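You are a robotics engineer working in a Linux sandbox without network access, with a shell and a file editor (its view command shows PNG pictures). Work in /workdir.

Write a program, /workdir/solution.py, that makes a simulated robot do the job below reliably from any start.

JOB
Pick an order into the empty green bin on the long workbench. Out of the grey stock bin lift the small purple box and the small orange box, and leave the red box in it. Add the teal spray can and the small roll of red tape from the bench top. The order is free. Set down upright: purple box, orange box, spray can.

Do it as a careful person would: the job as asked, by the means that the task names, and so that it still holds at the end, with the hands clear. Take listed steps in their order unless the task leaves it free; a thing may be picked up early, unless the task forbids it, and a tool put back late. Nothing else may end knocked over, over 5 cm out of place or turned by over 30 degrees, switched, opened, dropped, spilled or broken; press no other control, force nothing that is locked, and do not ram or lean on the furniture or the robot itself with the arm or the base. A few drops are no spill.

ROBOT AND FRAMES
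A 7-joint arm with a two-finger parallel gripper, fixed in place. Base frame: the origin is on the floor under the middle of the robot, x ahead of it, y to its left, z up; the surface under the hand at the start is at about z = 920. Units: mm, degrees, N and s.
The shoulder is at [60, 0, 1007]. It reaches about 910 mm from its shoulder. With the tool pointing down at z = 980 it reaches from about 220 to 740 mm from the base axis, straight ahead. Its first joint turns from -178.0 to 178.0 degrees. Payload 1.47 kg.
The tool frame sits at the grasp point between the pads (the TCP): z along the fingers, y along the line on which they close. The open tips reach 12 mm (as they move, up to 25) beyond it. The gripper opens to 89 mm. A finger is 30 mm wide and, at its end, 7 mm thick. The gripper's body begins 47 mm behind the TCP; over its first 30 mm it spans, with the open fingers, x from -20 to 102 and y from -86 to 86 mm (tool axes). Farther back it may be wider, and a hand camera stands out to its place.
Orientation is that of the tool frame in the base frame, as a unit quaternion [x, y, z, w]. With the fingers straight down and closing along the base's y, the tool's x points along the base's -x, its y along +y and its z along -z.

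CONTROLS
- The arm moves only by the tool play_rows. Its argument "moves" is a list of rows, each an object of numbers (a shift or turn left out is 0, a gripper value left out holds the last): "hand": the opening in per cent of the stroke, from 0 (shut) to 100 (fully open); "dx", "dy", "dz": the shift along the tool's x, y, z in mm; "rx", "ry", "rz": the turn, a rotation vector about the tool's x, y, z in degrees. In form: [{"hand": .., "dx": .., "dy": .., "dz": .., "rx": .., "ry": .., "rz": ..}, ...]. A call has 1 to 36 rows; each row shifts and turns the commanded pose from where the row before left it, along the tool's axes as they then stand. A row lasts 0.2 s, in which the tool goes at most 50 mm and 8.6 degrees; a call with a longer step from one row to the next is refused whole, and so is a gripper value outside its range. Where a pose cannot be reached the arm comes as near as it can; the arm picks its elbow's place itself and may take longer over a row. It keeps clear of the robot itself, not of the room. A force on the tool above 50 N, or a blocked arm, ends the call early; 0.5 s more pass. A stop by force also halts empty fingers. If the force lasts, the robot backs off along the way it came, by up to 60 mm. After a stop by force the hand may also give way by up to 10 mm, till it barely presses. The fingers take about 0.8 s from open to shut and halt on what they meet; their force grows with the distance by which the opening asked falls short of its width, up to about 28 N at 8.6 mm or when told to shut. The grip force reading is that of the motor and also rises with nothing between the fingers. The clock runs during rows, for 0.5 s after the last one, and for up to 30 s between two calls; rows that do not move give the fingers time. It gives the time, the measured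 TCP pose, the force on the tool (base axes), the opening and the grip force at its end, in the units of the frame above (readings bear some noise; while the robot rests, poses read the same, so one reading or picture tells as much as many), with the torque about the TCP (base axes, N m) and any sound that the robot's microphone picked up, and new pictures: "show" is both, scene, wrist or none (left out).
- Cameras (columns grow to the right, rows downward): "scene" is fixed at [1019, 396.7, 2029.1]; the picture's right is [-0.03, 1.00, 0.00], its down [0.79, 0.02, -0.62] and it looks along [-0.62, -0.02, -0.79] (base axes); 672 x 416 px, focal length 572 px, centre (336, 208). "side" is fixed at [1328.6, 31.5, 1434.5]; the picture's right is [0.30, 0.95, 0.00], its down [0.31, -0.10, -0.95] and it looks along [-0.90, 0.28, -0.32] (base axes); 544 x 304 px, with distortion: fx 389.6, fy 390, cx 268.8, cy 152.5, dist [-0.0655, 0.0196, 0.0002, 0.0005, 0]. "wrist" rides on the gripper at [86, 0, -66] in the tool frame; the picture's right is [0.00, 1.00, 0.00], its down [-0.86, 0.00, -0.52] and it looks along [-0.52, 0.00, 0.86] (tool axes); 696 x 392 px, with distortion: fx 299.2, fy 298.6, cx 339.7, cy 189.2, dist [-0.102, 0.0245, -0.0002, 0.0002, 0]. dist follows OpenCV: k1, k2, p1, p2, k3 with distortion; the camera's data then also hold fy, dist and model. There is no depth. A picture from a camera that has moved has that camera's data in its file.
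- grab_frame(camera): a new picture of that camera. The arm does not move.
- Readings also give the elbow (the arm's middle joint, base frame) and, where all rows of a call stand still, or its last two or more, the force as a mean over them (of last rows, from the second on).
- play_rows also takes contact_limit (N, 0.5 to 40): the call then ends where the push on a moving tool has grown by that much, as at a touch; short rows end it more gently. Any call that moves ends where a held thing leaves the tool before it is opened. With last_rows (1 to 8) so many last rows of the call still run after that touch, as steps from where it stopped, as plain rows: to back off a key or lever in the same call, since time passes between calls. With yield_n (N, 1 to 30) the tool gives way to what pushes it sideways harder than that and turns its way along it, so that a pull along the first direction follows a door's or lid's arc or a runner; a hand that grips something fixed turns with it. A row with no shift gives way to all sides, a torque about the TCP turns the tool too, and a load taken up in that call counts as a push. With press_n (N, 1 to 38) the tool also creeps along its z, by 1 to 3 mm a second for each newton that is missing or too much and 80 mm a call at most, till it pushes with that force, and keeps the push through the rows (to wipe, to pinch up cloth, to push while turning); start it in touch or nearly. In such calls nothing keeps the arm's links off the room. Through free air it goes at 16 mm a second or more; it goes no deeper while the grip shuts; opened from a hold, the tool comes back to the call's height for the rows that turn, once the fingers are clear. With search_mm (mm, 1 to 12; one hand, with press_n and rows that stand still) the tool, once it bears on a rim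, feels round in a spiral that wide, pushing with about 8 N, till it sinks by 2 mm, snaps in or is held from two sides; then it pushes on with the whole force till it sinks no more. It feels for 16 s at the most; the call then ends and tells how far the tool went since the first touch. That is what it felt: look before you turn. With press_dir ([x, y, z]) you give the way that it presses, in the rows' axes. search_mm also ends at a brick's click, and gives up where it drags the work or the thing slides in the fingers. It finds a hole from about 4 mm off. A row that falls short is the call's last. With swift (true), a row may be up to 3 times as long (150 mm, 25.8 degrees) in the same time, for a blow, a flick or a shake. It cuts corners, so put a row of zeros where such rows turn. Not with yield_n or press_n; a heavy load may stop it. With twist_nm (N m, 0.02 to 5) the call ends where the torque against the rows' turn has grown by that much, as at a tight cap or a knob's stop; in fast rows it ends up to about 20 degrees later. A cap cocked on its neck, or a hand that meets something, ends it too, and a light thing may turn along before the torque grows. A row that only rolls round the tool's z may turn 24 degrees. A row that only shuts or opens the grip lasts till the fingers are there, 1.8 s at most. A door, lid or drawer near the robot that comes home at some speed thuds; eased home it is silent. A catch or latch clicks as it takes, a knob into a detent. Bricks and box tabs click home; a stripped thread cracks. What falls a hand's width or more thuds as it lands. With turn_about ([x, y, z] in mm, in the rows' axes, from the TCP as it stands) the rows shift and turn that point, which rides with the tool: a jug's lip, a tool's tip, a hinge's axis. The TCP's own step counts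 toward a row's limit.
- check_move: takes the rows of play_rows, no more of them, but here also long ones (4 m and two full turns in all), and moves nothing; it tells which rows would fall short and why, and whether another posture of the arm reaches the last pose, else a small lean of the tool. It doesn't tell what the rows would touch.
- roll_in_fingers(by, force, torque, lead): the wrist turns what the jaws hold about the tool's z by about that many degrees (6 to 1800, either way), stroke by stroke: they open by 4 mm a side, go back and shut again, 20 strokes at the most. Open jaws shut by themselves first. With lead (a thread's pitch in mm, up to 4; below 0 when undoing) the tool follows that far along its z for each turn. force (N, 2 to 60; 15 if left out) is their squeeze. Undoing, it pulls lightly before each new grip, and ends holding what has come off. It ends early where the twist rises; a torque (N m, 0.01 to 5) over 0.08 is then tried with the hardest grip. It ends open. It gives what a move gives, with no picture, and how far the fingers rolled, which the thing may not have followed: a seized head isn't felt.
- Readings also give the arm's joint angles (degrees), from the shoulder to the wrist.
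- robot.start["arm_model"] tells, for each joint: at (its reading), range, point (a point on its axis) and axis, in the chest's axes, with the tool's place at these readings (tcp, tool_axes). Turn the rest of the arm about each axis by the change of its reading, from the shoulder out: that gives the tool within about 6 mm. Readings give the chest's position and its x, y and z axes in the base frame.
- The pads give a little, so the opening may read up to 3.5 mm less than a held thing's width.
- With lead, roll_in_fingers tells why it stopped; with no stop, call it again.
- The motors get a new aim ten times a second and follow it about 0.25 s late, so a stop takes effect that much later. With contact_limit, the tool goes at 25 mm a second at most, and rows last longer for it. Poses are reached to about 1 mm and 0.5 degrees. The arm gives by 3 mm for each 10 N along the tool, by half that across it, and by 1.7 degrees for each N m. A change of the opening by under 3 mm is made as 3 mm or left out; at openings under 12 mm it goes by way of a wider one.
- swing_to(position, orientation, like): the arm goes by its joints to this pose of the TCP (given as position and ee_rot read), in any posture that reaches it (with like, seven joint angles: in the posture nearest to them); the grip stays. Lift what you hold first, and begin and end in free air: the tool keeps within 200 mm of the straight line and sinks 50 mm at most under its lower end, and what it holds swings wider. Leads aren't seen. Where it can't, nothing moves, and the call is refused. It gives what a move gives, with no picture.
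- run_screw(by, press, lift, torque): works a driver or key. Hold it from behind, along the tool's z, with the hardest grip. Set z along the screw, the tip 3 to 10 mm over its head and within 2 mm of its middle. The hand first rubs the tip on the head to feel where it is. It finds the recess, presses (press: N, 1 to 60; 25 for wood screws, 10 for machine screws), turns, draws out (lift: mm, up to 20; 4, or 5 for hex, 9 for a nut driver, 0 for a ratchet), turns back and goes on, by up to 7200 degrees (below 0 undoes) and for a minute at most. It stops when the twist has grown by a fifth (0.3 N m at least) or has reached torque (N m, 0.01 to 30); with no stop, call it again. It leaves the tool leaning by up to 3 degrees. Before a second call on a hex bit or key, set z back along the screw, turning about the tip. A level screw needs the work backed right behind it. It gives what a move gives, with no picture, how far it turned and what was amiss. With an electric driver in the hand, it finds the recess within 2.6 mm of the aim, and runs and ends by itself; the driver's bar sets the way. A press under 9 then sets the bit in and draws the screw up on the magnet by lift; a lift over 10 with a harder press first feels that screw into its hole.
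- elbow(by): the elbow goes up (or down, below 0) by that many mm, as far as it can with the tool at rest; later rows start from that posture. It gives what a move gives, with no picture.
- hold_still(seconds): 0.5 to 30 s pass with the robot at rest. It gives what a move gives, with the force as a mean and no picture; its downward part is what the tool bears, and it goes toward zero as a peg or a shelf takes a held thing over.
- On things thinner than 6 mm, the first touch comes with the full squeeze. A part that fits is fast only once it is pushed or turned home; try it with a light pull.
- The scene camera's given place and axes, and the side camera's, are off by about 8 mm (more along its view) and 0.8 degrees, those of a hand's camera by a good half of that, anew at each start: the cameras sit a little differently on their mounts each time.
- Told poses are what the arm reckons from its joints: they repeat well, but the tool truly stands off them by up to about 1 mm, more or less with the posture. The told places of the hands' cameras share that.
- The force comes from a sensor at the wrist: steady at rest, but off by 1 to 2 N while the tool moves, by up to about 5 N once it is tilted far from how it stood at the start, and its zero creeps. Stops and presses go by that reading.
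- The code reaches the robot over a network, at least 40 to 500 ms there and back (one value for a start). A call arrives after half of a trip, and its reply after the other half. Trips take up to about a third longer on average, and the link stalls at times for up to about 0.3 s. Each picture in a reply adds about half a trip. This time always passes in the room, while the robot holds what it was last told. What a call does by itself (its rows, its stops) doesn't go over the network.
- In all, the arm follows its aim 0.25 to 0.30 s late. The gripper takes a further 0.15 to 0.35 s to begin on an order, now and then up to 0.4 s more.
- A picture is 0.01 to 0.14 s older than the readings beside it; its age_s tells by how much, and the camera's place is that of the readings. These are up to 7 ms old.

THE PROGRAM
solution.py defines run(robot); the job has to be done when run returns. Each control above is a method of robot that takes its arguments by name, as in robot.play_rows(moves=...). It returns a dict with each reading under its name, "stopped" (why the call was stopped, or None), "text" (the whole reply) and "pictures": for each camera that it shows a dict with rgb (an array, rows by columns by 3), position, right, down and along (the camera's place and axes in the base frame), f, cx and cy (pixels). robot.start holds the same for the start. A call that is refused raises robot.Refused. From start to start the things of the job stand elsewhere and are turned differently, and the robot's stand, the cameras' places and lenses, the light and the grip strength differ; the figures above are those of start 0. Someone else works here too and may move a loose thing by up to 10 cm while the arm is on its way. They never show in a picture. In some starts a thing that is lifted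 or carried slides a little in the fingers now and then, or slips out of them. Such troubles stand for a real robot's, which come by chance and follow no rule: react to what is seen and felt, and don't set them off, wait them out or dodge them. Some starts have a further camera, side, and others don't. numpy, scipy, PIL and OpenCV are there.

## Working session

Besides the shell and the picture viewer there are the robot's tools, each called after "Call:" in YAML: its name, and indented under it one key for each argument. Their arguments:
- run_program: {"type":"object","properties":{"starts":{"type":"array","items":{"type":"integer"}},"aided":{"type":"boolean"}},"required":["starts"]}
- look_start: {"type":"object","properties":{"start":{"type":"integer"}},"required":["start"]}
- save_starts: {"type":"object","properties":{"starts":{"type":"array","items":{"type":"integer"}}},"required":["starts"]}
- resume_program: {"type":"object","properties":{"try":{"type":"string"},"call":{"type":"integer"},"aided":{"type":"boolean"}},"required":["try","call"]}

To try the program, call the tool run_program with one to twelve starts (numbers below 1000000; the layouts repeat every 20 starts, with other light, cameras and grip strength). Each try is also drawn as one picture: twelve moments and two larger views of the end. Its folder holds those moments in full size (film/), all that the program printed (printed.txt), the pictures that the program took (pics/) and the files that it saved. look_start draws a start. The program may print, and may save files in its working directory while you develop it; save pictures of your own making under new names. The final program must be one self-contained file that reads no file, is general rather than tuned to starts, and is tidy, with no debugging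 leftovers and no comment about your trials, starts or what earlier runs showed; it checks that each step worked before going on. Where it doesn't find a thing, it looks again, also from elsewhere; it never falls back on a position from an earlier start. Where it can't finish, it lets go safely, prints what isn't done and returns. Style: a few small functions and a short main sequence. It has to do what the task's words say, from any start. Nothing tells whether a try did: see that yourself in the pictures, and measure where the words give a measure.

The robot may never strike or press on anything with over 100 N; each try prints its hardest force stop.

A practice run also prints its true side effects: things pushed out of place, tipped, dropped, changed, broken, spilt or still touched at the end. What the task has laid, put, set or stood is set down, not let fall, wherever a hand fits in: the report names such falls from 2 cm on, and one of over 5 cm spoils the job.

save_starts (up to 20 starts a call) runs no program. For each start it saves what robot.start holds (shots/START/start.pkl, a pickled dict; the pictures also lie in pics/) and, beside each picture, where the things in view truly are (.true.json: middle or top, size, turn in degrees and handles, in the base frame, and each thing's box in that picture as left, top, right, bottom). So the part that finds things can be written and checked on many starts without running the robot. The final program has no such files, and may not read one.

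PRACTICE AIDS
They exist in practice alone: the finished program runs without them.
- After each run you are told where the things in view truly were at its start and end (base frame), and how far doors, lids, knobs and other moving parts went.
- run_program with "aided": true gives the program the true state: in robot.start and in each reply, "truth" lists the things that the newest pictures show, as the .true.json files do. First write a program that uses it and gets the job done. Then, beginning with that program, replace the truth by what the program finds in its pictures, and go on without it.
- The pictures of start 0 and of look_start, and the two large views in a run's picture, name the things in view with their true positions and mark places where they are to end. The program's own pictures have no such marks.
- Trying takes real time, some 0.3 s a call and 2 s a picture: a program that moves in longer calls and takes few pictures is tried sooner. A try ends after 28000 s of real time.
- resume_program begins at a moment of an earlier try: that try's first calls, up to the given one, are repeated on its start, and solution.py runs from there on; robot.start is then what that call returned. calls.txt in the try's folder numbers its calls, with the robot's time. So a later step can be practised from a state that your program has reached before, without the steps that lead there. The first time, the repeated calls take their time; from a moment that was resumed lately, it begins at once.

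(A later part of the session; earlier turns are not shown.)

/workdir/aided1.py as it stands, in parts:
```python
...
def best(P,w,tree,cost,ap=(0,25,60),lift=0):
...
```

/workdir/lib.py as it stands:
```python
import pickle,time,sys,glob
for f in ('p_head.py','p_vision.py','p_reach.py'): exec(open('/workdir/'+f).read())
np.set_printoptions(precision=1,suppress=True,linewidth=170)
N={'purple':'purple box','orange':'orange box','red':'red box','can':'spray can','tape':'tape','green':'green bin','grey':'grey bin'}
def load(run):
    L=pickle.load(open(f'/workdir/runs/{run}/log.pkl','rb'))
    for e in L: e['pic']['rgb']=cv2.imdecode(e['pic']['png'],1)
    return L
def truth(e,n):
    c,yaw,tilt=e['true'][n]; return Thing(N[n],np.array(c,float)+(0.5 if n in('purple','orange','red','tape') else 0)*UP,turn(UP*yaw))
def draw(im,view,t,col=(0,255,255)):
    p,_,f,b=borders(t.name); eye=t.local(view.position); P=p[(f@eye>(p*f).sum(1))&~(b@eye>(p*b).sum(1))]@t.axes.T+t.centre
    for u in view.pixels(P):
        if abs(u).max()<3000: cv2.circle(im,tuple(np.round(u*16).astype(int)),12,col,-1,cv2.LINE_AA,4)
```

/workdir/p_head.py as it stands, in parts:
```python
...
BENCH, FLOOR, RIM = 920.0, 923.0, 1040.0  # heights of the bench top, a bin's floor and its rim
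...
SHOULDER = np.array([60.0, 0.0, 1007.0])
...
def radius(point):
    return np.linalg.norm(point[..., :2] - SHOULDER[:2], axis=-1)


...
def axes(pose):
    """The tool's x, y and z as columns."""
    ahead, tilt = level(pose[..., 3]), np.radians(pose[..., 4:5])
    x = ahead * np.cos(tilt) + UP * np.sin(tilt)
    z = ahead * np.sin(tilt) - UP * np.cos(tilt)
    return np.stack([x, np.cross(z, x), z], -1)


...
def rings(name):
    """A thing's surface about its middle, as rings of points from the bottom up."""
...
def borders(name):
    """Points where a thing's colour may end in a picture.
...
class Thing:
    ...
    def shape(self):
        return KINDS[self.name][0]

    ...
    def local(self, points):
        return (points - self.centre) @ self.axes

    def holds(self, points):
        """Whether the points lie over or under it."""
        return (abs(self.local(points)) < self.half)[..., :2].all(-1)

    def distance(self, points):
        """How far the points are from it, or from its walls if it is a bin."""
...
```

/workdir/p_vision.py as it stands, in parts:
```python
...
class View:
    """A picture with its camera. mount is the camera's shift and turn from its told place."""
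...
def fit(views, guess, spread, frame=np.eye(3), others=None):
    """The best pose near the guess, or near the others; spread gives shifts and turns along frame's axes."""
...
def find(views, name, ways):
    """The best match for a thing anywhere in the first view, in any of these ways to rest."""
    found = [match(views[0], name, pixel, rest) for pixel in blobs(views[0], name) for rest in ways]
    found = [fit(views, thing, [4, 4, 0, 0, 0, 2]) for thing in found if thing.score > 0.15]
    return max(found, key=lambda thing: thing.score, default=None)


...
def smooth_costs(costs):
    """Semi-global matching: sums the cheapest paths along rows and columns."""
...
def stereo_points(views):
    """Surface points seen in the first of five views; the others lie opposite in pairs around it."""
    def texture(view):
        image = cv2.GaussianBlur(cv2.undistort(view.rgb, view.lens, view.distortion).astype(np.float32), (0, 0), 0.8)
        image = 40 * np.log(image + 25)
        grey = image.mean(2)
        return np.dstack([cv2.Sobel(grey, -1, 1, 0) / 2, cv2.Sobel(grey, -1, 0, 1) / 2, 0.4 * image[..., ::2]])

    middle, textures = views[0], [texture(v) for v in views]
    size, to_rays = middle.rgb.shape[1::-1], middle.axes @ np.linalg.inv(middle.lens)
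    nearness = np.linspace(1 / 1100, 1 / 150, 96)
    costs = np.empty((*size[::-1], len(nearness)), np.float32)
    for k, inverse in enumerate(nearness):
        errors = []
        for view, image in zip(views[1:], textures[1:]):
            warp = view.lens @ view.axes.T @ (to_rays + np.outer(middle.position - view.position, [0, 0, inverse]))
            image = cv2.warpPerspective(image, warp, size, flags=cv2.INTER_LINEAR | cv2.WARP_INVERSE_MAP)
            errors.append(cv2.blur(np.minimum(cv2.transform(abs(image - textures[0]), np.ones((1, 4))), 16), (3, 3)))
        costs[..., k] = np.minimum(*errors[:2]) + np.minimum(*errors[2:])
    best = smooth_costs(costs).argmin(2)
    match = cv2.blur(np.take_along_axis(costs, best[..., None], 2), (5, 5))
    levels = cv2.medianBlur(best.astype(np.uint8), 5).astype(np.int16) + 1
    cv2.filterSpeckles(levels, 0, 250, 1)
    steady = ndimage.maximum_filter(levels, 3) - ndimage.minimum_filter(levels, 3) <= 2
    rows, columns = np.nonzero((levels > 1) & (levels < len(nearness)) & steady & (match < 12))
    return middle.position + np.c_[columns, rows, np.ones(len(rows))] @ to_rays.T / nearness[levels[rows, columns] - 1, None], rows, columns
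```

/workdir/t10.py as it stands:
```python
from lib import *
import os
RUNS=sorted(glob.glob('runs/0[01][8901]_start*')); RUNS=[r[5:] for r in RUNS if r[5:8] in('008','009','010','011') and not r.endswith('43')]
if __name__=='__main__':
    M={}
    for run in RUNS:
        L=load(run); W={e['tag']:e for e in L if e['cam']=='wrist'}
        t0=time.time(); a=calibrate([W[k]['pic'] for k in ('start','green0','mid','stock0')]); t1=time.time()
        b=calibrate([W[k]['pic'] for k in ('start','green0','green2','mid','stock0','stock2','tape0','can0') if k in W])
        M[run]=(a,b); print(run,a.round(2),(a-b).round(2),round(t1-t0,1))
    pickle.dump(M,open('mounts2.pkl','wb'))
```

View /workdir/v/s.png

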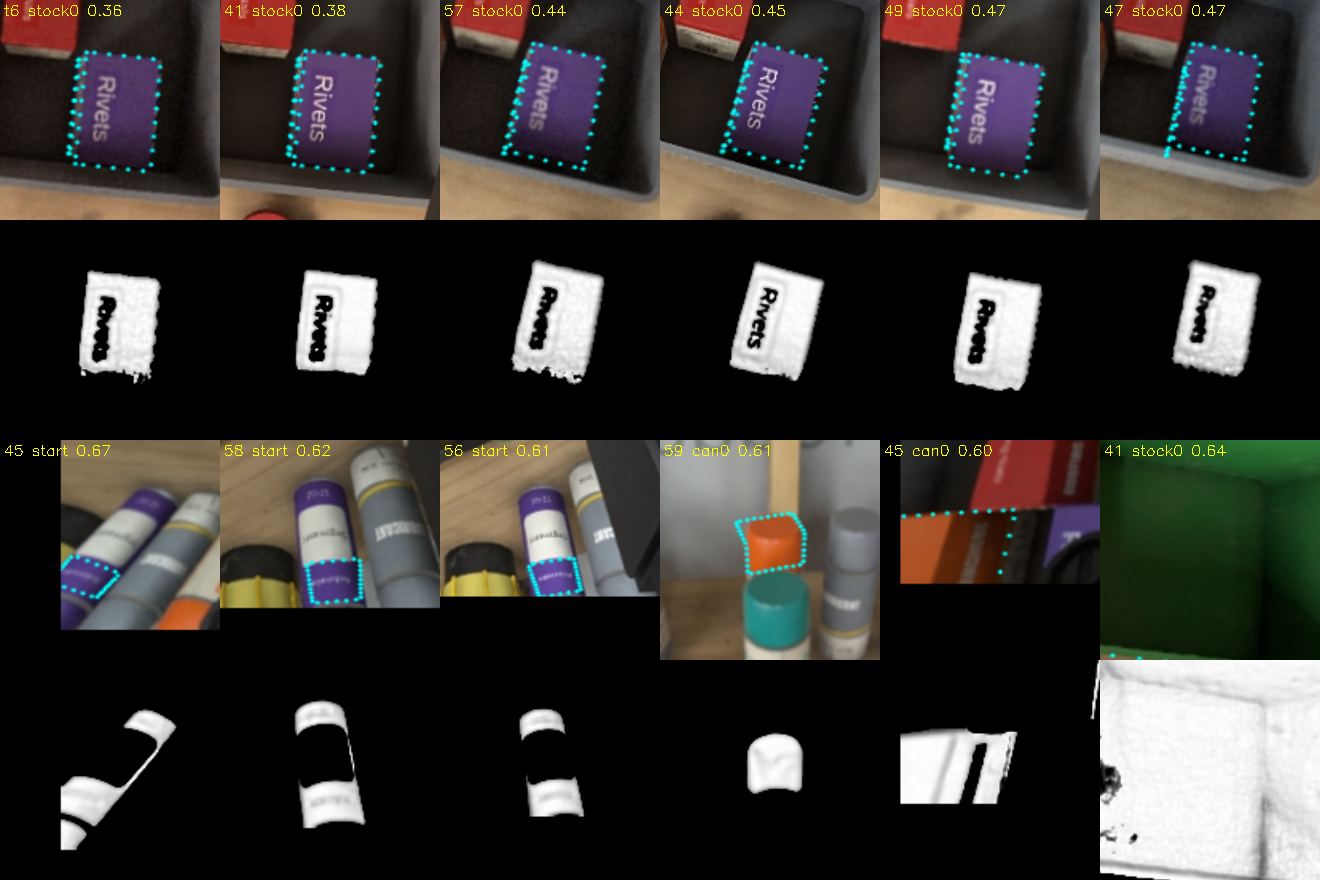

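```bash
cd /workdir && python3 - <<'E'
s=open('p_vision.py').read()
a=s.index('    best = smooth_costs(costs).argmin(2)')
s=s[:a]+'''    best = smooth_costs(costs).argmin(2)
    mismatch = cv2.blur(np.take_along_axis(costs, best[..., None], 2), (5, 5))
    levels = cv2.medianBlur(best.astype(np.uint8), 5).astype(np.int16) + 1
    cv2.filterSpeckles(levels, 0, 250, 1)
    steady = ndimage.maximum_filter(levels, 5) - ndimage.minimum_filter(levels, 5) <= 2
    rows, columns = np.nonzero((levels > 1) & (levels < len(nearness)) & steady & (mismatch < 12))
    inverse = cv2.blur(nearness[np.maximum(levels - 1, 0)], (5, 5))[rows, columns, None]
    return middle.position + np.c_[columns, rows, np.ones(len(rows))] @ to_rays.T / inverse
'''
open('p_vision.py','w').write(s)
E
cat > t15.py <<'E'
from t10 import *
from multiprocessing import Pool
M=pickle.load(open('mounts2.pkl','rb'))
def scans(run,L=None):
    L=L or load(run); W={e['tag']:e for e in L if e['cam']=='wrist'}
    return {k:[View(W[k+i]['pic'],M[run][0]) for i in '01324'] for k in('green','stock','tape','can') if k+'0' in W}
def job(run): return {k:stereo_points(v).astype(np.float32) for k,v in scans(run).items()}
if __name__=='__main__':
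    with Pool() as p: pickle.dump(dict(zip(RUNS,p.map(job,RUNS))),open('clouds.pkl','wb'))
E
export OMP_NUM_THREADS=1; time python3 t15.py; cat > t16.py <<'E'
from t15 import *
C=pickle.load(open('clouds.pkl','rb')); ims=[]
for run in [r for r in RUNS if r.split('start')[1] in sys.argv[1].split(',')]:
    L=load(run); P=np.vstack(list(C[run].values())); P=P[(P[:,2]>BENCH+35)&(radius(P)>230)]
    T=[truth(L[-1],n) for n in N if n in L[-1]['true']]
    keep=np.min([t.distance(P) for t in T],0)>float(sys.argv[2])
    P=P[keep]; cells,cnt=np.unique(np.round(P/8),axis=0,return_counts=True); P=cells[cnt>=int(sys.argv[3])]*8; P=P[np.argsort(P[:,2])]
    im=np.zeros((460,460,3),np.uint8); o=np.array([-200,-200 if not run.endswith('45') else -550]); u=lambda p:tuple(((p[:2]-o)*.4).astype(int)*[1,-1]+[0,459])
    col=cv2.applyColorMap(np.clip((P[:,2]-950)/400*255,0,255).astype(np.uint8)[:,None],cv2.COLORMAP_TURBO)[:,0]
    for p,c in zip(P,col): cv2.circle(im,u(p),1,c.tolist(),-1)
    for t in T:
        cv2.polylines(im,[np.array([u(p) for p in rings(t.name)[2]@t.axes.T+t.centre])],True,(255,255,255))
    cv2.circle(im,u(SHOULDER),4,(255,255,255)); cv2.putText(im,run[-2:],(5,15),0,.5,(255,255,255)); ims.append(im)
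cv2.imwrite('v/s.png',np.vstack([np.hstack(ims[i:i+3]) for i in range(0,len(ims),3)]))
E
python3 t16.py 2,6,41,45,48,59 20 3
```

```text
real	1m26.706s
user	2m41.717s
sys	0m4.885s
```

View /workdir/v/s.png

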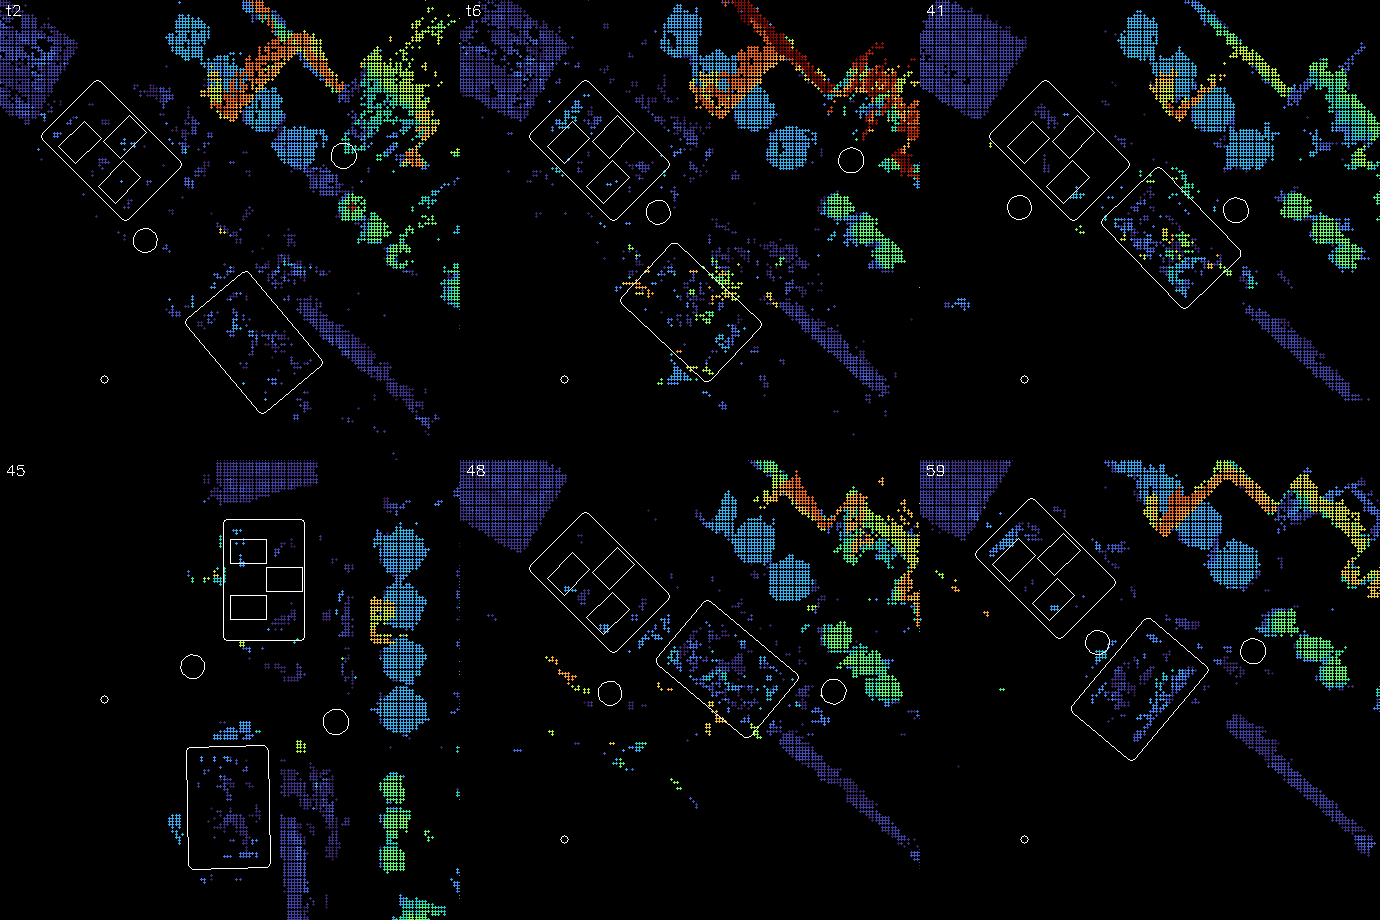

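```bash
cd /workdir
cat > t17.py <<'E'
from t15 import *
def frame(L):
    p=truth(L[-1],'purple'); return p
if __name__=='__main__':
    C=pickle.load(open('clouds.pkl','rb')); cells=[]
    for run in RUNS:
        L=load(run); P=np.vstack(list(C[run].values())); P=P[(P[:,2]>BENCH+30)&(radius(P)>230)]
        T=[truth(L[-1],n) for n in N if n in L[-1]['true']]
        P=P[np.min([t.distance(P) for t in T],0)>20]
        for t in T:
            if t.shape=='bin': P=P[~(t.holds(P))]
        c,n=np.unique(np.round(frame(L).local(P)/10),axis=0,return_counts=True); cells.append(c[n>=3])
    c,n=np.unique(np.vstack(cells),axis=0,return_counts=True); ref=c[n>=6]*10
    pickle.dump(ref,open('ref.pkl','wb')); print(len(ref))
    P=ref[np.argsort(ref[:,2])]; im=np.zeros((500,900,3),np.uint8)
    col=cv2.applyColorMap(np.clip((P[:,2]+15)/400*255,0,255).astype(np.uint8)[:,None],cv2.COLORMAP_TURBO)[:,0]
    for p,c in zip(P,col): cv2.circle(im,(int(p[1]*.5+350),int(p[0]*.5+380)),2,c.tolist(),-1)
    cv2.imwrite('v/s.png',im)
E
python3 t17.py
```

```text
8209
```

View /workdir/v/s.png

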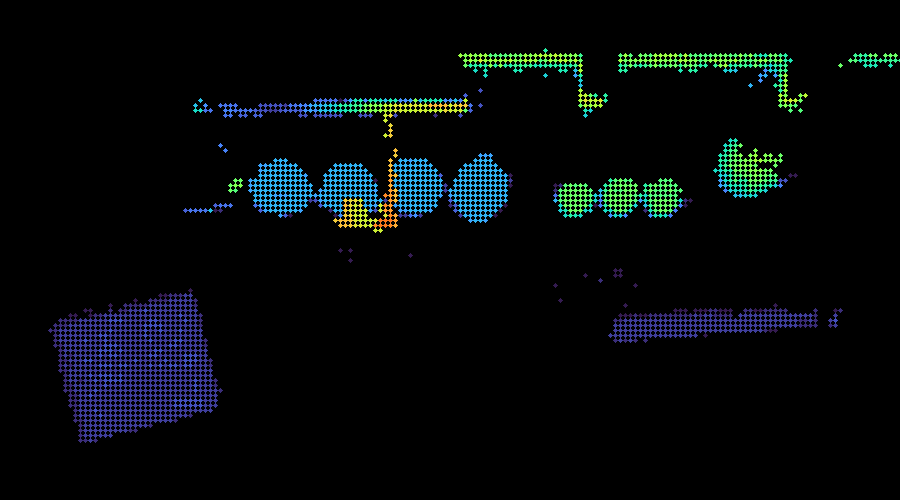

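```bash
cd /workdir && cat > t18.py <<'E'
from t17 import *
ref=cKDTree(pickle.load(open('ref.pkl','rb')))
def feats(views):
    def texture(view):
        image = cv2.GaussianBlur(cv2.undistort(view.rgb, view.lens, view.distortion).astype(np.float32), (0, 0), 0.8)
        image = 40 * np.log(image + 25)
        grey = image.mean(2)
        return np.dstack([cv2.Sobel(grey, -1, 1, 0) / 2, cv2.Sobel(grey, -1, 0, 1) / 2, 0.4 * image[..., ::2]])
    middle, textures = views[0], [texture(v) for v in views]
    size, to_rays = middle.rgb.shape[1::-1], middle.axes @ np.linalg.inv(middle.lens)
    nearness = np.linspace(1 / 1100, 1 / 150, 96)
    costs = np.empty((*size[::-1], len(nearness)), np.float32); wide=costs.copy(); E=[costs.astype(np.float16) for _ in range(2)]
    for k, inverse in enumerate(nearness):
        errors = []
        for view, image in zip(views[1:], textures[1:]):
            warp = view.lens @ view.axes.T @ (to_rays + np.outer(middle.position - view.position, [0, 0, inverse]))
            image = cv2.warpPerspective(image, warp, size, flags=cv2.INTER_LINEAR | cv2.WARP_INVERSE_MAP)
            errors.append(cv2.blur(np.minimum(cv2.transform(abs(image - textures[0]), np.ones((1, 4))), 16), (3, 3)))
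        costs[..., k] = np.minimum(*errors[:2]) + np.minimum(*errors[2:]); wide[...,k]=cv2.blur(costs[...,k],(7,7))
    best = smooth_costs(costs).argmin(2)
    levels = cv2.medianBlur(best.astype(np.uint8), 5).astype(np.int16) + 1
    cv2.filterSpeckles(levels, 0, 250, 1)
    steady = ndimage.maximum_filter(levels, 5) - ndimage.minimum_filter(levels, 5) <= 2
    rows, columns = np.nonzero((levels > 1) & (levels < len(nearness)) & steady)
    inverse = cv2.blur(nearness[np.maximum(levels - 1, 0)], (5, 5))[rows, columns, None]
    P=middle.position + np.c_[columns, rows, np.ones(len(rows))] @ to_rays.T / inverse
    k=(P[:,2]>BENCH+35)&(radius(P)>230)&(radius(P)<950); P,rows,columns=P[k],rows[k],columns[k]
    W=wide[rows,columns]; l=levels[rows,columns]-1; c1=W[np.arange(len(W)),l]; d=np.arange(96)-l[:,None]
    F=[c1]+[np.where(abs(d)>g,W,99).min(1) for g in (2,4)]+[np.where(d<-3,W,99).min(1),np.median(W,1),inverse[:,0]]
    return P,np.array(F).T
def job2(run):
    L=load(run); T=[truth(L[-1],n) for n in N if n in L[-1]['true']]; out=[]
    for k,v in scans(run,L).items():
        P,F=feats(v); keep=np.min([t.distance(P) for t in T],0)>20
        for t in T:
            if t.shape=='bin': keep&=~(t.holds(P)&(P[:,2]<RIM+20))
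        P,F=P[keep],F[keep]; Q=frame(L).local(P); out.append(np.c_[Q,ref.query(Q)[0],F].astype(np.float32))
    return np.vstack(out)
if __name__=='__main__':
    with Pool() as p: pickle.dump(dict(zip(RUNS,p.map(job2,RUNS))),open('feats.pkl','wb'))
E
export OMP_NUM_THREADS=1; time python3 t18.py; cat > t19.py <<'E'
import pickle,numpy as np
from scipy.spatial import cKDTree
D=pickle.load(open('feats.pkl','rb'))
# rim of the orange can, the near paint can, the level's top, the first roll (frame of the purple box)
def test(name,rule,cell=8,least=3):
    bad=[];gap=[]
    for run,A in D.items():
        c1,u2,u4,far,med,inv=A[:,4:].T; k=rule(c1,u2,u4,far,med)
        c,i,n=np.unique(np.round(A[k,:3]/cell),axis=0,return_index=True,return_counts=True); B=A[k][i[n>=least]]
        zone=(B[:,0]>-290)&(B[:,1]>-200)&(B[:,1]<700)
        bad.append(((B[:,3]>25)&zone).sum())
        G=A[(A[:,3]<8)&(A[:,0]>-440)&(A[:,1]>-100)&(A[:,1]<640)&(A[:,2]>60)][::40]
        d=cKDTree(B[:,:3]).query(G[:,:3])[0]; gap.append(np.percentile(d,[90,99]))
    print(name,'false cells',sorted(map(int,bad)),'gap90/99',np.mean(gap,0).round(1),np.max(gap,0).round(1))
test('base',lambda c1,u2,u4,far,med:c1<12)
for t in (1.1,1.2,1.35,1.5):
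    test(f'u2 {t}',lambda c1,u2,u4,far,med:u2>t*c1)
    test(f'u4 {t}',lambda c1,u2,u4,far,med:u4>t*c1)
    test(f'far {t}',lambda c1,u2,u4,far,med:far>t*c1)
for t in (1.5,2,2.5): test(f'med {t}',lambda c1,u2,u4,far,med:med>t*c1)
E
python3 t19.py
```

```text
multiprocessing.pool.RemoteTraceback: 
"""
Traceback (most recent call last):
  File "/workdir/t18.py", line 34, in job2
    P,F=feats(v); keep=np.min([t.distance(P) for t in T],0)>20
        ~~~~~^^^
  File "/workdir/t18.py", line 30, in feats
    return P,np.array(F).T
             ~~~~~~~~^^^
ValueError: setting an array element with a sequence. The requested array has an inhomogeneous shape after 1 dimensions. The detected shape was (6,) + inhomogeneous part.
"""

The above exception was the direct cause of the following exception:

Traceback (most recent call last):
  File "/workdir/t18.py", line 40, in <module>
    with Pool() as p: pickle.dump(dict(zip(RUNS,p.map(job2,RUNS))),open('feats.pkl','wb'))
                                                ~~~~~^^^^^^^^^^^
ValueError: setting an array element with a sequence. The requested array has an inhomogeneous shape after 1 dimensions. The detected shape was (6,) + inhomogeneous part.

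real	0m9.635s
user	0m16.691s
sys	0m1.356s
Traceback (most recent call last):
  File "/workdir/t19.py", line 3, in <module>
    D=pickle.load(open('feats.pkl','rb'))
                  ~~~~^^^^^^^^^^^^^^^^^^
FileNotFoundError: [Errno 2] No such file or directory: 'feats.pkl'
```

```bash
cd /workdir && sed -i 's/inverse\[:,0\]\]/inverse[k,0]]/' t18.py; export OMP_NUM_THREADS=1; time python3 t18.py; python3 t19.py
```

```text
base false cells [75, 84, 123, 128, 131, 148, 187, 201, 203, 299, 319, 319, 337, 337, 450, 623, 752, 772, 793] gap90/99 [5.6 9.4] [ 8.  14.7]
u2 1.1 false cells [32, 33, 40, 43, 46, 52, 55, 79, 79, 79, 97, 132, 138, 138, 159, 173, 183, 184, 208] gap90/99 [ 5.9 10.2] [ 6.5 14.3]
u4 1.1 false cells [54, 64, 66, 67, 89, 92, 111, 116, 126, 134, 158, 211, 214, 224, 241, 295, 320, 325, 328] gap90/99 [5.5 8.8] [ 6.  12.6]
far 1.1 false cells [65, 83, 93, 94, 119, 122, 140, 149, 154, 157, 234, 242, 245, 288, 296, 365, 401, 415, 481] gap90/99 [5.4 8.3] [ 5.7 11.8]
u2 1.2 false cells [7, 7, 7, 12, 13, 15, 21, 22, 25, 29, 33, 36, 39, 44, 51, 68, 69, 79, 81] gap90/99 [ 6.9 13.3] [ 9.3 19.1]
u4 1.2 false cells [24, 33, 34, 36, 44, 46, 47, 80, 82, 83, 84, 111, 122, 130, 132, 152, 153, 164, 165] gap90/99 [ 5.9 10.5] [ 6.8 14.6]
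far 1.2 false cells [34, 43, 50, 58, 64, 75, 87, 91, 98, 108, 114, 144, 149, 158, 168, 177, 186, 187, 208] gap90/99 [ 5.8 10.2] [ 6.4 14.6]
u2 1.35 false cells [0, 0, 0, 1, 1, 1, 2, 2, 2, 2, 3, 6, 9, 10, 12, 14, 16, 32, 42] gap90/99 [ 9.1 16.6] [13.1 23.7]
u4 1.35 false cells [9, 11, 12, 13, 14, 18, 18, 22, 27, 28, 30, 47, 47, 48, 54, 58, 63, 77, 89] gap90/99 [ 7.  13.1] [ 9.2 19.8]
far 1.35 false cells [12, 16, 17, 20, 20, 23, 23, 30, 32, 38, 39, 47, 50, 52, 59, 61, 71, 80, 89] gap90/99 [ 6.8 12.6] [ 9.1 19.8]
u2 1.5 false cells [0, 0, 0, 0, 0, 0, 0, 0, 0, 1, 1, 1, 1, 2, 7, 8, 9, 15, 23] gap90/99 [11.7 20.5] [19.1 31.2]
u4 1.5 false cells [0, 2, 2, 2, 3, 3, 5, 5, 6, 8, 10, 14, 16, 19, 21, 22, 27, 52, 56] gap90/99 [ 8.2 15.5] [11.1 23.3]
far 1.5 false cells [1, 3, 3, 3, 5, 6, 7, 9, 10, 13, 13, 16, 16, 18, 20, 27, 28, 47, 50] gap90/99 [ 8.1 15.3] [12.1 25.7]
med 1.5 false cells [71, 88, 88, 90, 92, 130, 147, 159, 167, 176, 212, 273, 283, 300, 304, 360, 434, 450, 458] gap90/99 [5.2 7.1] [5.7 8.7]
med 2 false cells [41, 42, 49, 60, 61, 77, 81, 85, 103, 118, 123, 149, 162, 182, 207, 210, 226, 227, 338] gap90/99 [5.6 9.1] [ 7.6 18.1]
med 2.5 false cells [17, 27, 28, 34, 34, 51, 53, 57, 60, 60, 76, 82, 96, 112, 129, 137, 169, 170, 279] gap90/99 [ 7.2 13.4] [13.6 31.2]
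real	1m31.590s
user	2m49.628s
sys	0m6.430s
```

```bash
cd /workdir && ls && cat p_head.py
```

```text
aided1.py
clouds.pkl
col.py
d_collect.py
d_collect2.py
d_spy.py
feats.pkl
hand.pkl
hv.py
lib.py
mounts.pkl
mounts2.pkl
old_head.py
old_vision.py
ov.py
p_head.py
p_reach.py
p_vision.py
pics
ref.pkl
runs
sheet.py
shots
slides.py
solution.py
start0
t1.py
t10.py
t11.py
t12.py
t13.pkl
t13.py
t14.py
t15.py
t16.py
t17.py
t18.py
t19.py
t2.py
t3.py
t4.py
t5.py
t6.py
t7.py
t8.py
t9.py
v
"""Picks an order (two boxes, a spray can, a roll of tape) into the green bin.

Things are found by fitting their outlines to colour masks, other clutter by stereo
from the wrist camera. A tool pose is (x, y, z, heading, tilt): heading is the direction
of the hand's camera side, and tilt swings the fingers from straight down toward it.
Units are mm and degrees.
"""
import itertools
from dataclasses import dataclass, replace
from functools import cache

import cv2
import numpy as np
from scipy import ndimage, optimize
from scipy.spatial import cKDTree
from scipy.spatial.transform import Rotation

BENCH, FLOOR, RIM = 920.0, 923.0, 1040.0  # heights of the bench top, a bin's floor and its rim
WALL = 6.0                                # thickness of a bin's wall
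SHOULDER = np.array([60.0, 0.0, 1007.0])
REACH, OPENING = 640.0, 89.0              # longest distance from shoulder to wrist, and widest grip
CAMERA, CAMERA_LEAN = [86, 0, -66], 31    # the hand's camera in the tool frame
EYE = 1390.0                              # height from which the bench is looked over
UP = np.array([0.0, 0.0, 1.0])
RANDOM = np.random.default_rng(0)

# length, width, height and corner radius
SIZES = {"bin": (206, 306, 120, 15), "box": (90, 60, 85, 0), "can": (66, 66, 200, 33), "tape": (60, 60, 19, 30)}
# Shape, colour, the heights and insets of the rings that it is drawn from, and from the bottom up
# which bands between them have that colour (X: all round, w: on the wide sides, .: nowhere).
KINDS = {"green bin": ("bin", "green", (-60, 60), (4, 0), "XXX"),
         "grey bin": ("bin", "grey", (-60, 60), (4, 0), "XXX"),
         "red box": ("box", "red", (-42.5, -15, 37, 42.5), 0, "X.wXX"),
         "purple box": ("box", "purple", (-42.5, -25, 37, 42.5), 0, "Xw.XX"),
         "orange box": ("box", "orange", (-42.5, -15, 37, 42.5), 0, "X.wXX"),
         "spray can": ("can", "teal", (-100, -88, -35, 54, 99), (0, 1.5, 1.5, 2.5, 4.5), "..X.XX"),
         "tape": ("tape", "red", (-9.5, -9.5, 9.5, 9.5), (11, 0, 0, 11), ".XXX.")}
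# middle hue, half of the hue range and least saturation
COLOURS = {"green": (120, 30, 0.35), "teal": (173, 19, 0.33), "purple": (265, 28, 0.25),
           "orange": (20, 8, 0.56), "red": (-2, 14, 0.5)}


# ---------------------------------------------------------------- geometry

def wrap(angle):
    return (np.asarray(angle) + 180) % 360 - 180


def unit(v):
    return v / np.maximum(np.linalg.norm(v, axis=-1, keepdims=True), 1e-9)


def level(angle):
    """The level unit vector in this direction."""
    a = np.radians(angle)
    return np.stack([np.cos(a), np.sin(a), 0 * a], -1)


def direction(v):
    return np.degrees(np.arctan2(v[..., 1], v[..., 0]))


def bearing(point):
    return direction(point[..., :3] - SHOULDER)


def radius(point):
    return np.linalg.norm(point[..., :2] - SHOULDER[:2], axis=-1)


def turn(vector):
    return Rotation.from_rotvec(vector, degrees=True).as_matrix()


def outside(a, b):
    """The distance from a corner, given the distances from its two sides."""
    return np.hypot(np.maximum(a, 0), np.maximum(b, 0)) + np.minimum(np.maximum(a, b), 0)


def grid(*values):
    return np.stack(np.meshgrid(*values, indexing="ij"), -1).reshape(-1, len(values)).astype(float)


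def axes(pose):
    """The tool's x, y and z as columns."""
    ahead, tilt = level(pose[..., 3]), np.radians(pose[..., 4:5])
    x = ahead * np.cos(tilt) + UP * np.sin(tilt)
    z = ahead * np.sin(tilt) - UP * np.cos(tilt)
    return np.stack([x, np.cross(z, x), z], -1)


def rests(name):
    """The ways a thing can rest: upright, on its end, on its side and upside down."""
    return turn([[0, 0, 0], [0, 90, 0], [90, 0, 0], [180, 0, 0]])[:{"bin": 1, "box": 4}.get(KINDS[name][0], 2)]


@cache
def rings(name):
    """A thing's surface about its middle, as rings of points from the bottom up."""
    shape, _, heights, insets, _ = KINDS[name]
    length, width, _, corner = SIZES[shape]
    count = {"box": 4, "bin": 12}.get(shape, 24)
    outward = level((np.arange(count) + 0.5) * 360 / count)
    ring = np.sign(outward) * [length / 2 - corner, width / 2 - corner, 0] + corner * outward
    stack = np.array([ring + UP * z - outward * inset for z, inset in np.broadcast(heights, insets)])
    return np.r_[stack[:1] * UP, stack, stack[-1:] * UP]


@cache
def borders(name):
    """Points where a thing's colour may end in a picture.

    Each has its place, its piece of the border, its face's normal, and the normal of the
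    face beyond the border if that has the colour too.
    """
    here, beside = rings(name), np.roll(rings(name), -1, axis=1)
    corners = np.stack([here[:-1], beside[:-1], beside[1:], here[1:]], 2)
    normals = unit(np.cross(corners[:, :, 2] - corners[:, :, 0], corners[:, :, 3] - corners[:, :, 1]))
    paint = np.array(list(KINDS[name][4]))[:, None]
    normals *= ((paint == "X") | (paint == "w") & (abs(normals[..., 1]) > 0.9))[..., None]
    samples = []
    for (band, side), (k, (up, on)) in itertools.product(np.argwhere(normals.any(-1)),
                                                         enumerate(((-1, 0), (0, 1), (1, 0), (0, -1)))):
        start, end = corners[band, side, [k, (k + 1) % 4]]
        count = int(np.ceil(np.linalg.norm(end - start) / (22 if "bin" in name else 12)))
        beyond = normals[(band + up) % len(normals), (side + on) % normals.shape[1]]
        if beyond @ normals[band, side] < 0.9999:
            samples += [(start + (end - start) * (i + 0.5) / count, (end - start) / count, normals[band, side], beyond)
                        for i in range(count)]
    return np.array(samples).transpose(1, 0, 2)


@dataclass
class Thing:
    name: str
    centre: np.ndarray
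    axes: np.ndarray
    score: float = 0.0

    @property
    def shape(self):
        return KINDS[self.name][0]

    @property
    def half(self):
        return np.array(SIZES[self.shape][:3]) / 2

    @property
    def upright(self):
        return self.axes[2, 2] > 0.9

    def local(self, points):
        return (points - self.centre) @ self.axes

    def holds(self, points):
        """Whether the points lie over or under it."""
        return (abs(self.local(points)) < self.half)[..., :2].all(-1)

    def distance(self, points):
        """How far the points are from it, or from its walls if it is a bin."""
        corner = SIZES[self.shape][3]
        x, y, z = np.moveaxis(abs(self.local(points)) - self.half + [corner, corner, 0], -1, 0)
        side = outside(x, y) - corner
        return outside(abs(side + WALL / 2) - WALL / 2 if self.shape == "bin" else side, z)
```

```bash
cd /workdir && cat p_vision.py
```

```text
# ---------------------------------------------------------------- seeing

class View:
    """A picture with its camera. mount is the camera's shift and turn from its told place."""

    def __init__(self, picture, mount=np.zeros(6)):
        self.picture, self.rgb, self.masks = picture, picture["rgb"], {}
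        told = np.array([picture["right"], picture["down"], picture["along"]]).T
        self.position = picture["position"] + told @ mount[:3]
        self.axes = Rotation.from_matrix(told).as_matrix() @ turn(mount[3:])
        self.lens = np.array([[picture["f"], 0, picture["cx"]],
                              [0, picture.get("fy", picture["f"]), picture["cy"]], [0, 0, 1]])
        self.distortion = np.array(picture.get("dist", np.zeros(5)), float)

    def pixels(self, points):
        local = (points - self.position) @ self.axes
        flat = local[..., :2] / np.maximum(local[..., 2:], 1)
        r2 = np.minimum((flat ** 2).sum(-1, keepdims=True), 9)
        bent = flat * (1 + self.distortion[0] * r2 + self.distortion[1] * r2 ** 2)
        return bent * self.lens.diagonal()[:2] + self.lens[:2, 2] - 0.5

    def rays(self, pixels):
        flat = cv2.undistortPoints(np.reshape(pixels, (-1, 1, 2)) + 0.5, self.lens, self.distortion)[:, 0]
        return unit(np.c_[flat, np.ones(len(flat))] @ self.axes.T)

    def on_plane(self, pixels, height):
        rays = self.rays(pixels)
        return self.position + rays * (height - self.position[2]) / np.minimum(rays[:, 2:], -0.01)

    def mask(self, colour):
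        """How far each pixel has this colour, from 0 to 1."""
        if colour not in self.masks:
            self.masks[colour] = colour_mask(self.rgb, colour)
        return self.masks[colour]

    def sample(self, colour, points):
        """The colour's mask where these points show; NaN outside the picture."""
        return ndimage.map_coordinates(self.mask(colour), self.pixels(points).T[::-1], order=1, cval=np.nan)


def colour_mask(rgb, colour):
    image = cv2.GaussianBlur(rgb.astype(np.float32) / 255, (0, 0), 0.8)
    hue, saturation, value = cv2.split(cv2.cvtColor(image, cv2.COLOR_RGB2HSV))
    if colour == "grey":
        warmth = (image[..., 0] - image[..., 2]) / (value + 0.03)
        return np.clip((0.26 - warmth) / 0.16, 0, 1) * np.clip((0.4 - saturation) / 0.1, 0, 1)
    middle, spread, least = COLOURS[colour]
    gate = np.clip((spread - abs(wrap(hue - middle))) / 4 + 0.5, 0, 1) * np.clip((saturation - least) / 0.1 + 0.5, 0, 1)
    chroma = gate * saturation * value
    return gate * chroma / np.maximum(cv2.dilate(chroma, np.ones((5, 5))), 0.04)


def outline_score(views, name, centres, turns, band):
    """For each pose of a thing, the share of its borders with its colour inside and not outside."""
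    points, piece, face, beyond = borders(name)
    colour, found, expected = KINDS[name][1], 0, 0
    for view in views:
        eyes = np.einsum("nij,ni->nj", turns, view.position - centres)
        facing = [eyes @ normals.T > (points * normals).sum(1) for normals in (face, beyond)]
        pose, k = np.nonzero(facing[0] & ~facing[1])
        sight = points[k] - eyes[pose]
        distance = np.linalg.norm(sight, axis=1, keepdims=True)
        outward = np.cross(sight / distance, piece[k])
        place = centres[pose] + np.einsum("nij,nj->ni", turns[pose], points[k])
        step = np.einsum("nij,nj->ni", turns[pose], unit(outward)) * np.maximum(band, 2 * distance / view.lens[0, 0])
        contrast = view.sample(colour, place - step) - view.sample(colour, place + step)
        weight = np.linalg.norm(outward, axis=1) * np.where(np.isnan(contrast), 0.3, 1)
        found += np.bincount(pose, weight * np.nan_to_num(contrast), len(centres))
        expected += np.bincount(pose, weight, len(centres)) + 20
    return found / expected


def fit(views, guess, spread, frame=np.eye(3), others=None):
    """The best pose near the guess, or near the others; spread gives shifts and turns along frame's axes."""
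    centres, turns = others or (guess.centre[None], guess.axes[None])
    spread = np.array(spread, float)
    while spread.max() > 0.2:
        parents, steps = RANDOM.integers(len(centres), size=120), RANDOM.normal(size=(120, 6)) * spread
        centres = np.r_[centres, centres[parents] + steps[:, :3] @ frame.T]
        turns = np.r_[turns, turn(steps[:, 3:] @ frame.T) @ turns[parents]]
        scores = outline_score(views, guess.name, centres, turns, min(spread[:3].max() * 0.7, guess.half[1] / 4))
        best = np.argsort(-scores)[:8]
        centres, turns, spread = centres[best], turns[best], spread * 0.7
    return Thing(guess.name, centres[0], turns[0], scores.max())


def blobs(view, name):
    """The middles of the largest patches of a thing's colour."""
    _, _, stats, middles = cv2.connectedComponentsWithStats((view.mask(KINDS[name][1]) > 0.5).astype(np.uint8))
    return [middles[k] for k in np.argsort(-stats[1:, 4])[:5] + 1 if stats[k, 4] > 40]


def match(view, name, pixel, rest):
    """The best pose in which a thing, resting like this, covers this pixel."""
    guess = Thing(name, np.zeros(3), rest)
    turns = turn(UP * RANDOM.uniform(0, 360, (1200, 1))) @ rest
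    inside = np.einsum("nij,nj->ni", turns, RANDOM.uniform(-1, 1, (1200, 3)) * np.minimum(guess.half, 85))
    centres = view.on_plane(pixel, BENCH + abs(rest[2]) @ guess.half + inside[:, 2:]) - inside
    return fit([view], guess, [12, 12, 0, 0, 0, 8], others=(centres, turns))


def find(views, name, ways):
    """The best match for a thing anywhere in the first view, in any of these ways to rest."""
    found = [match(views[0], name, pixel, rest) for pixel in blobs(views[0], name) for rest in ways]
    found = [fit(views, thing, [4, 4, 0, 0, 0, 2]) for thing in found if thing.score > 0.15]
    return max(found, key=lambda thing: thing.score, default=None)


def calibrate(pictures):
    """The wrist camera's mount that makes the rays to matched features meet."""
    sift, views = cv2.SIFT_create(1500, contrastThreshold=0.015), [View(p) for p in pictures]
    features = [sift.detectAndCompute(cv2.cvtColor(v.rgb, cv2.COLOR_RGB2GRAY), None) for v in views]
    pairs = []
    for i, j in itertools.combinations(range(len(views)), 2):
        if min(len(features[i][0]), len(features[j][0])) < 2:
            continue
        good = [a for a, b in cv2.BFMatcher().knnMatch(features[i][1], features[j][1], k=2)
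                if a.distance < 0.75 * b.distance
                and np.hypot(*np.subtract(features[i][0][a.queryIdx].pt, features[j][0][a.trainIdx].pt)) > 5]
        if good:
            pairs.append((i, j, np.array([features[i][0][m.queryIdx].pt for m in good]),
                          np.array([features[j][0][m.trainIdx].pt for m in good])))

    def misses(mount):
        """By how much each pair of rays misses each other, and the bench top."""
        moved, result = [View(p, mount) for p in pictures], [np.zeros((0, 2))]
        for i, j, here, there in pairs:
            a, b, apart = moved[i].rays(here), moved[j].rays(there), moved[j].position - moved[i].position
            across = np.cross(a, b)
            along = (np.cross(apart, b) * across).sum(1) / np.maximum((across ** 2).sum(1), 1e-6)
            result.append(np.c_[unit(across) @ apart, (moved[i].position[2] + along * a[:, 2] - BENCH) / 2])
        return np.vstack(result)

    mount, doubt = np.zeros(6), np.array([3, 3, 5, 0.4, 0.4, 0.4])
    for limit in (20, 8, 4, 2.5):
        near = np.cumprod(abs(misses(mount)) < limit, axis=1) > 0
        mount = optimize.least_squares(lambda m: np.r_[misses(m)[near] / 2, m / doubt], mount,
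                                       loss="soft_l1", f_scale=limit / 8).x
    return mount


def smooth_costs(costs):
    """Semi-global matching: sums the cheapest paths along rows and columns."""
    total = np.zeros_like(costs)
    for axis, step in itertools.product((0, 1), (1, -1)):
        lines, sums = costs.swapaxes(0, axis)[::step], total.swapaxes(0, axis)[::step]
        path = np.zeros_like(lines[0])
        for line, line_sum in zip(lines, sums):
            near = cv2.erode(path, np.ones((1, 3)))
            path = line + np.minimum(np.minimum(path, near + 2), 25)
            path -= path.min(1, keepdims=True)
            line_sum += path
    return total


def stereo_points(views):
    """Surface points seen in the first of five views; the others lie opposite in pairs around it."""
    def texture(view):
        image = cv2.GaussianBlur(cv2.undistort(view.rgb, view.lens, view.distortion).astype(np.float32), (0, 0), 0.8)
        image = 40 * np.log(image + 25)
        grey = image.mean(2)
        return np.dstack([cv2.Sobel(grey, -1, 1, 0) / 2, cv2.Sobel(grey, -1, 0, 1) / 2, 0.4 * image[..., ::2]])

    middle, textures = views[0], [texture(v) for v in views]
    size, to_rays = middle.rgb.shape[1::-1], middle.axes @ np.linalg.inv(middle.lens)
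    nearness = np.linspace(1 / 1100, 1 / 150, 96)
    costs = np.empty((*size[::-1], len(nearness)), np.float32)
    for k, inverse in enumerate(nearness):
        errors = []
        for view, image in zip(views[1:], textures[1:]):
            warp = view.lens @ view.axes.T @ (to_rays + np.outer(middle.position - view.position, [0, 0, inverse]))
            image = cv2.warpPerspective(image, warp, size, flags=cv2.INTER_LINEAR | cv2.WARP_INVERSE_MAP)
            errors.append(cv2.blur(np.minimum(cv2.transform(abs(image - textures[0]), np.ones((1, 4))), 16), (3, 3)))
        costs[..., k] = np.minimum(*errors[:2]) + np.minimum(*errors[2:])
    best = smooth_costs(costs).argmin(2)
    mismatch = cv2.blur(np.take_along_axis(costs, best[..., None], 2), (5, 5))
    levels = cv2.medianBlur(best.astype(np.uint8), 5).astype(np.int16) + 1
    cv2.filterSpeckles(levels, 0, 250, 1)
    steady = ndimage.maximum_filter(levels, 5) - ndimage.minimum_filter(levels, 5) <= 2
    rows, columns = np.nonzero((levels > 1) & (levels < len(nearness)) & steady & (mismatch < 12))
    inverse = cv2.blur(nearness[np.maximum(levels - 1, 0)], (5, 5))[rows, columns, None]
    return middle.position + np.c_[columns, rows, np.ones(len(rows))] @ to_rays.T / inverse
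```

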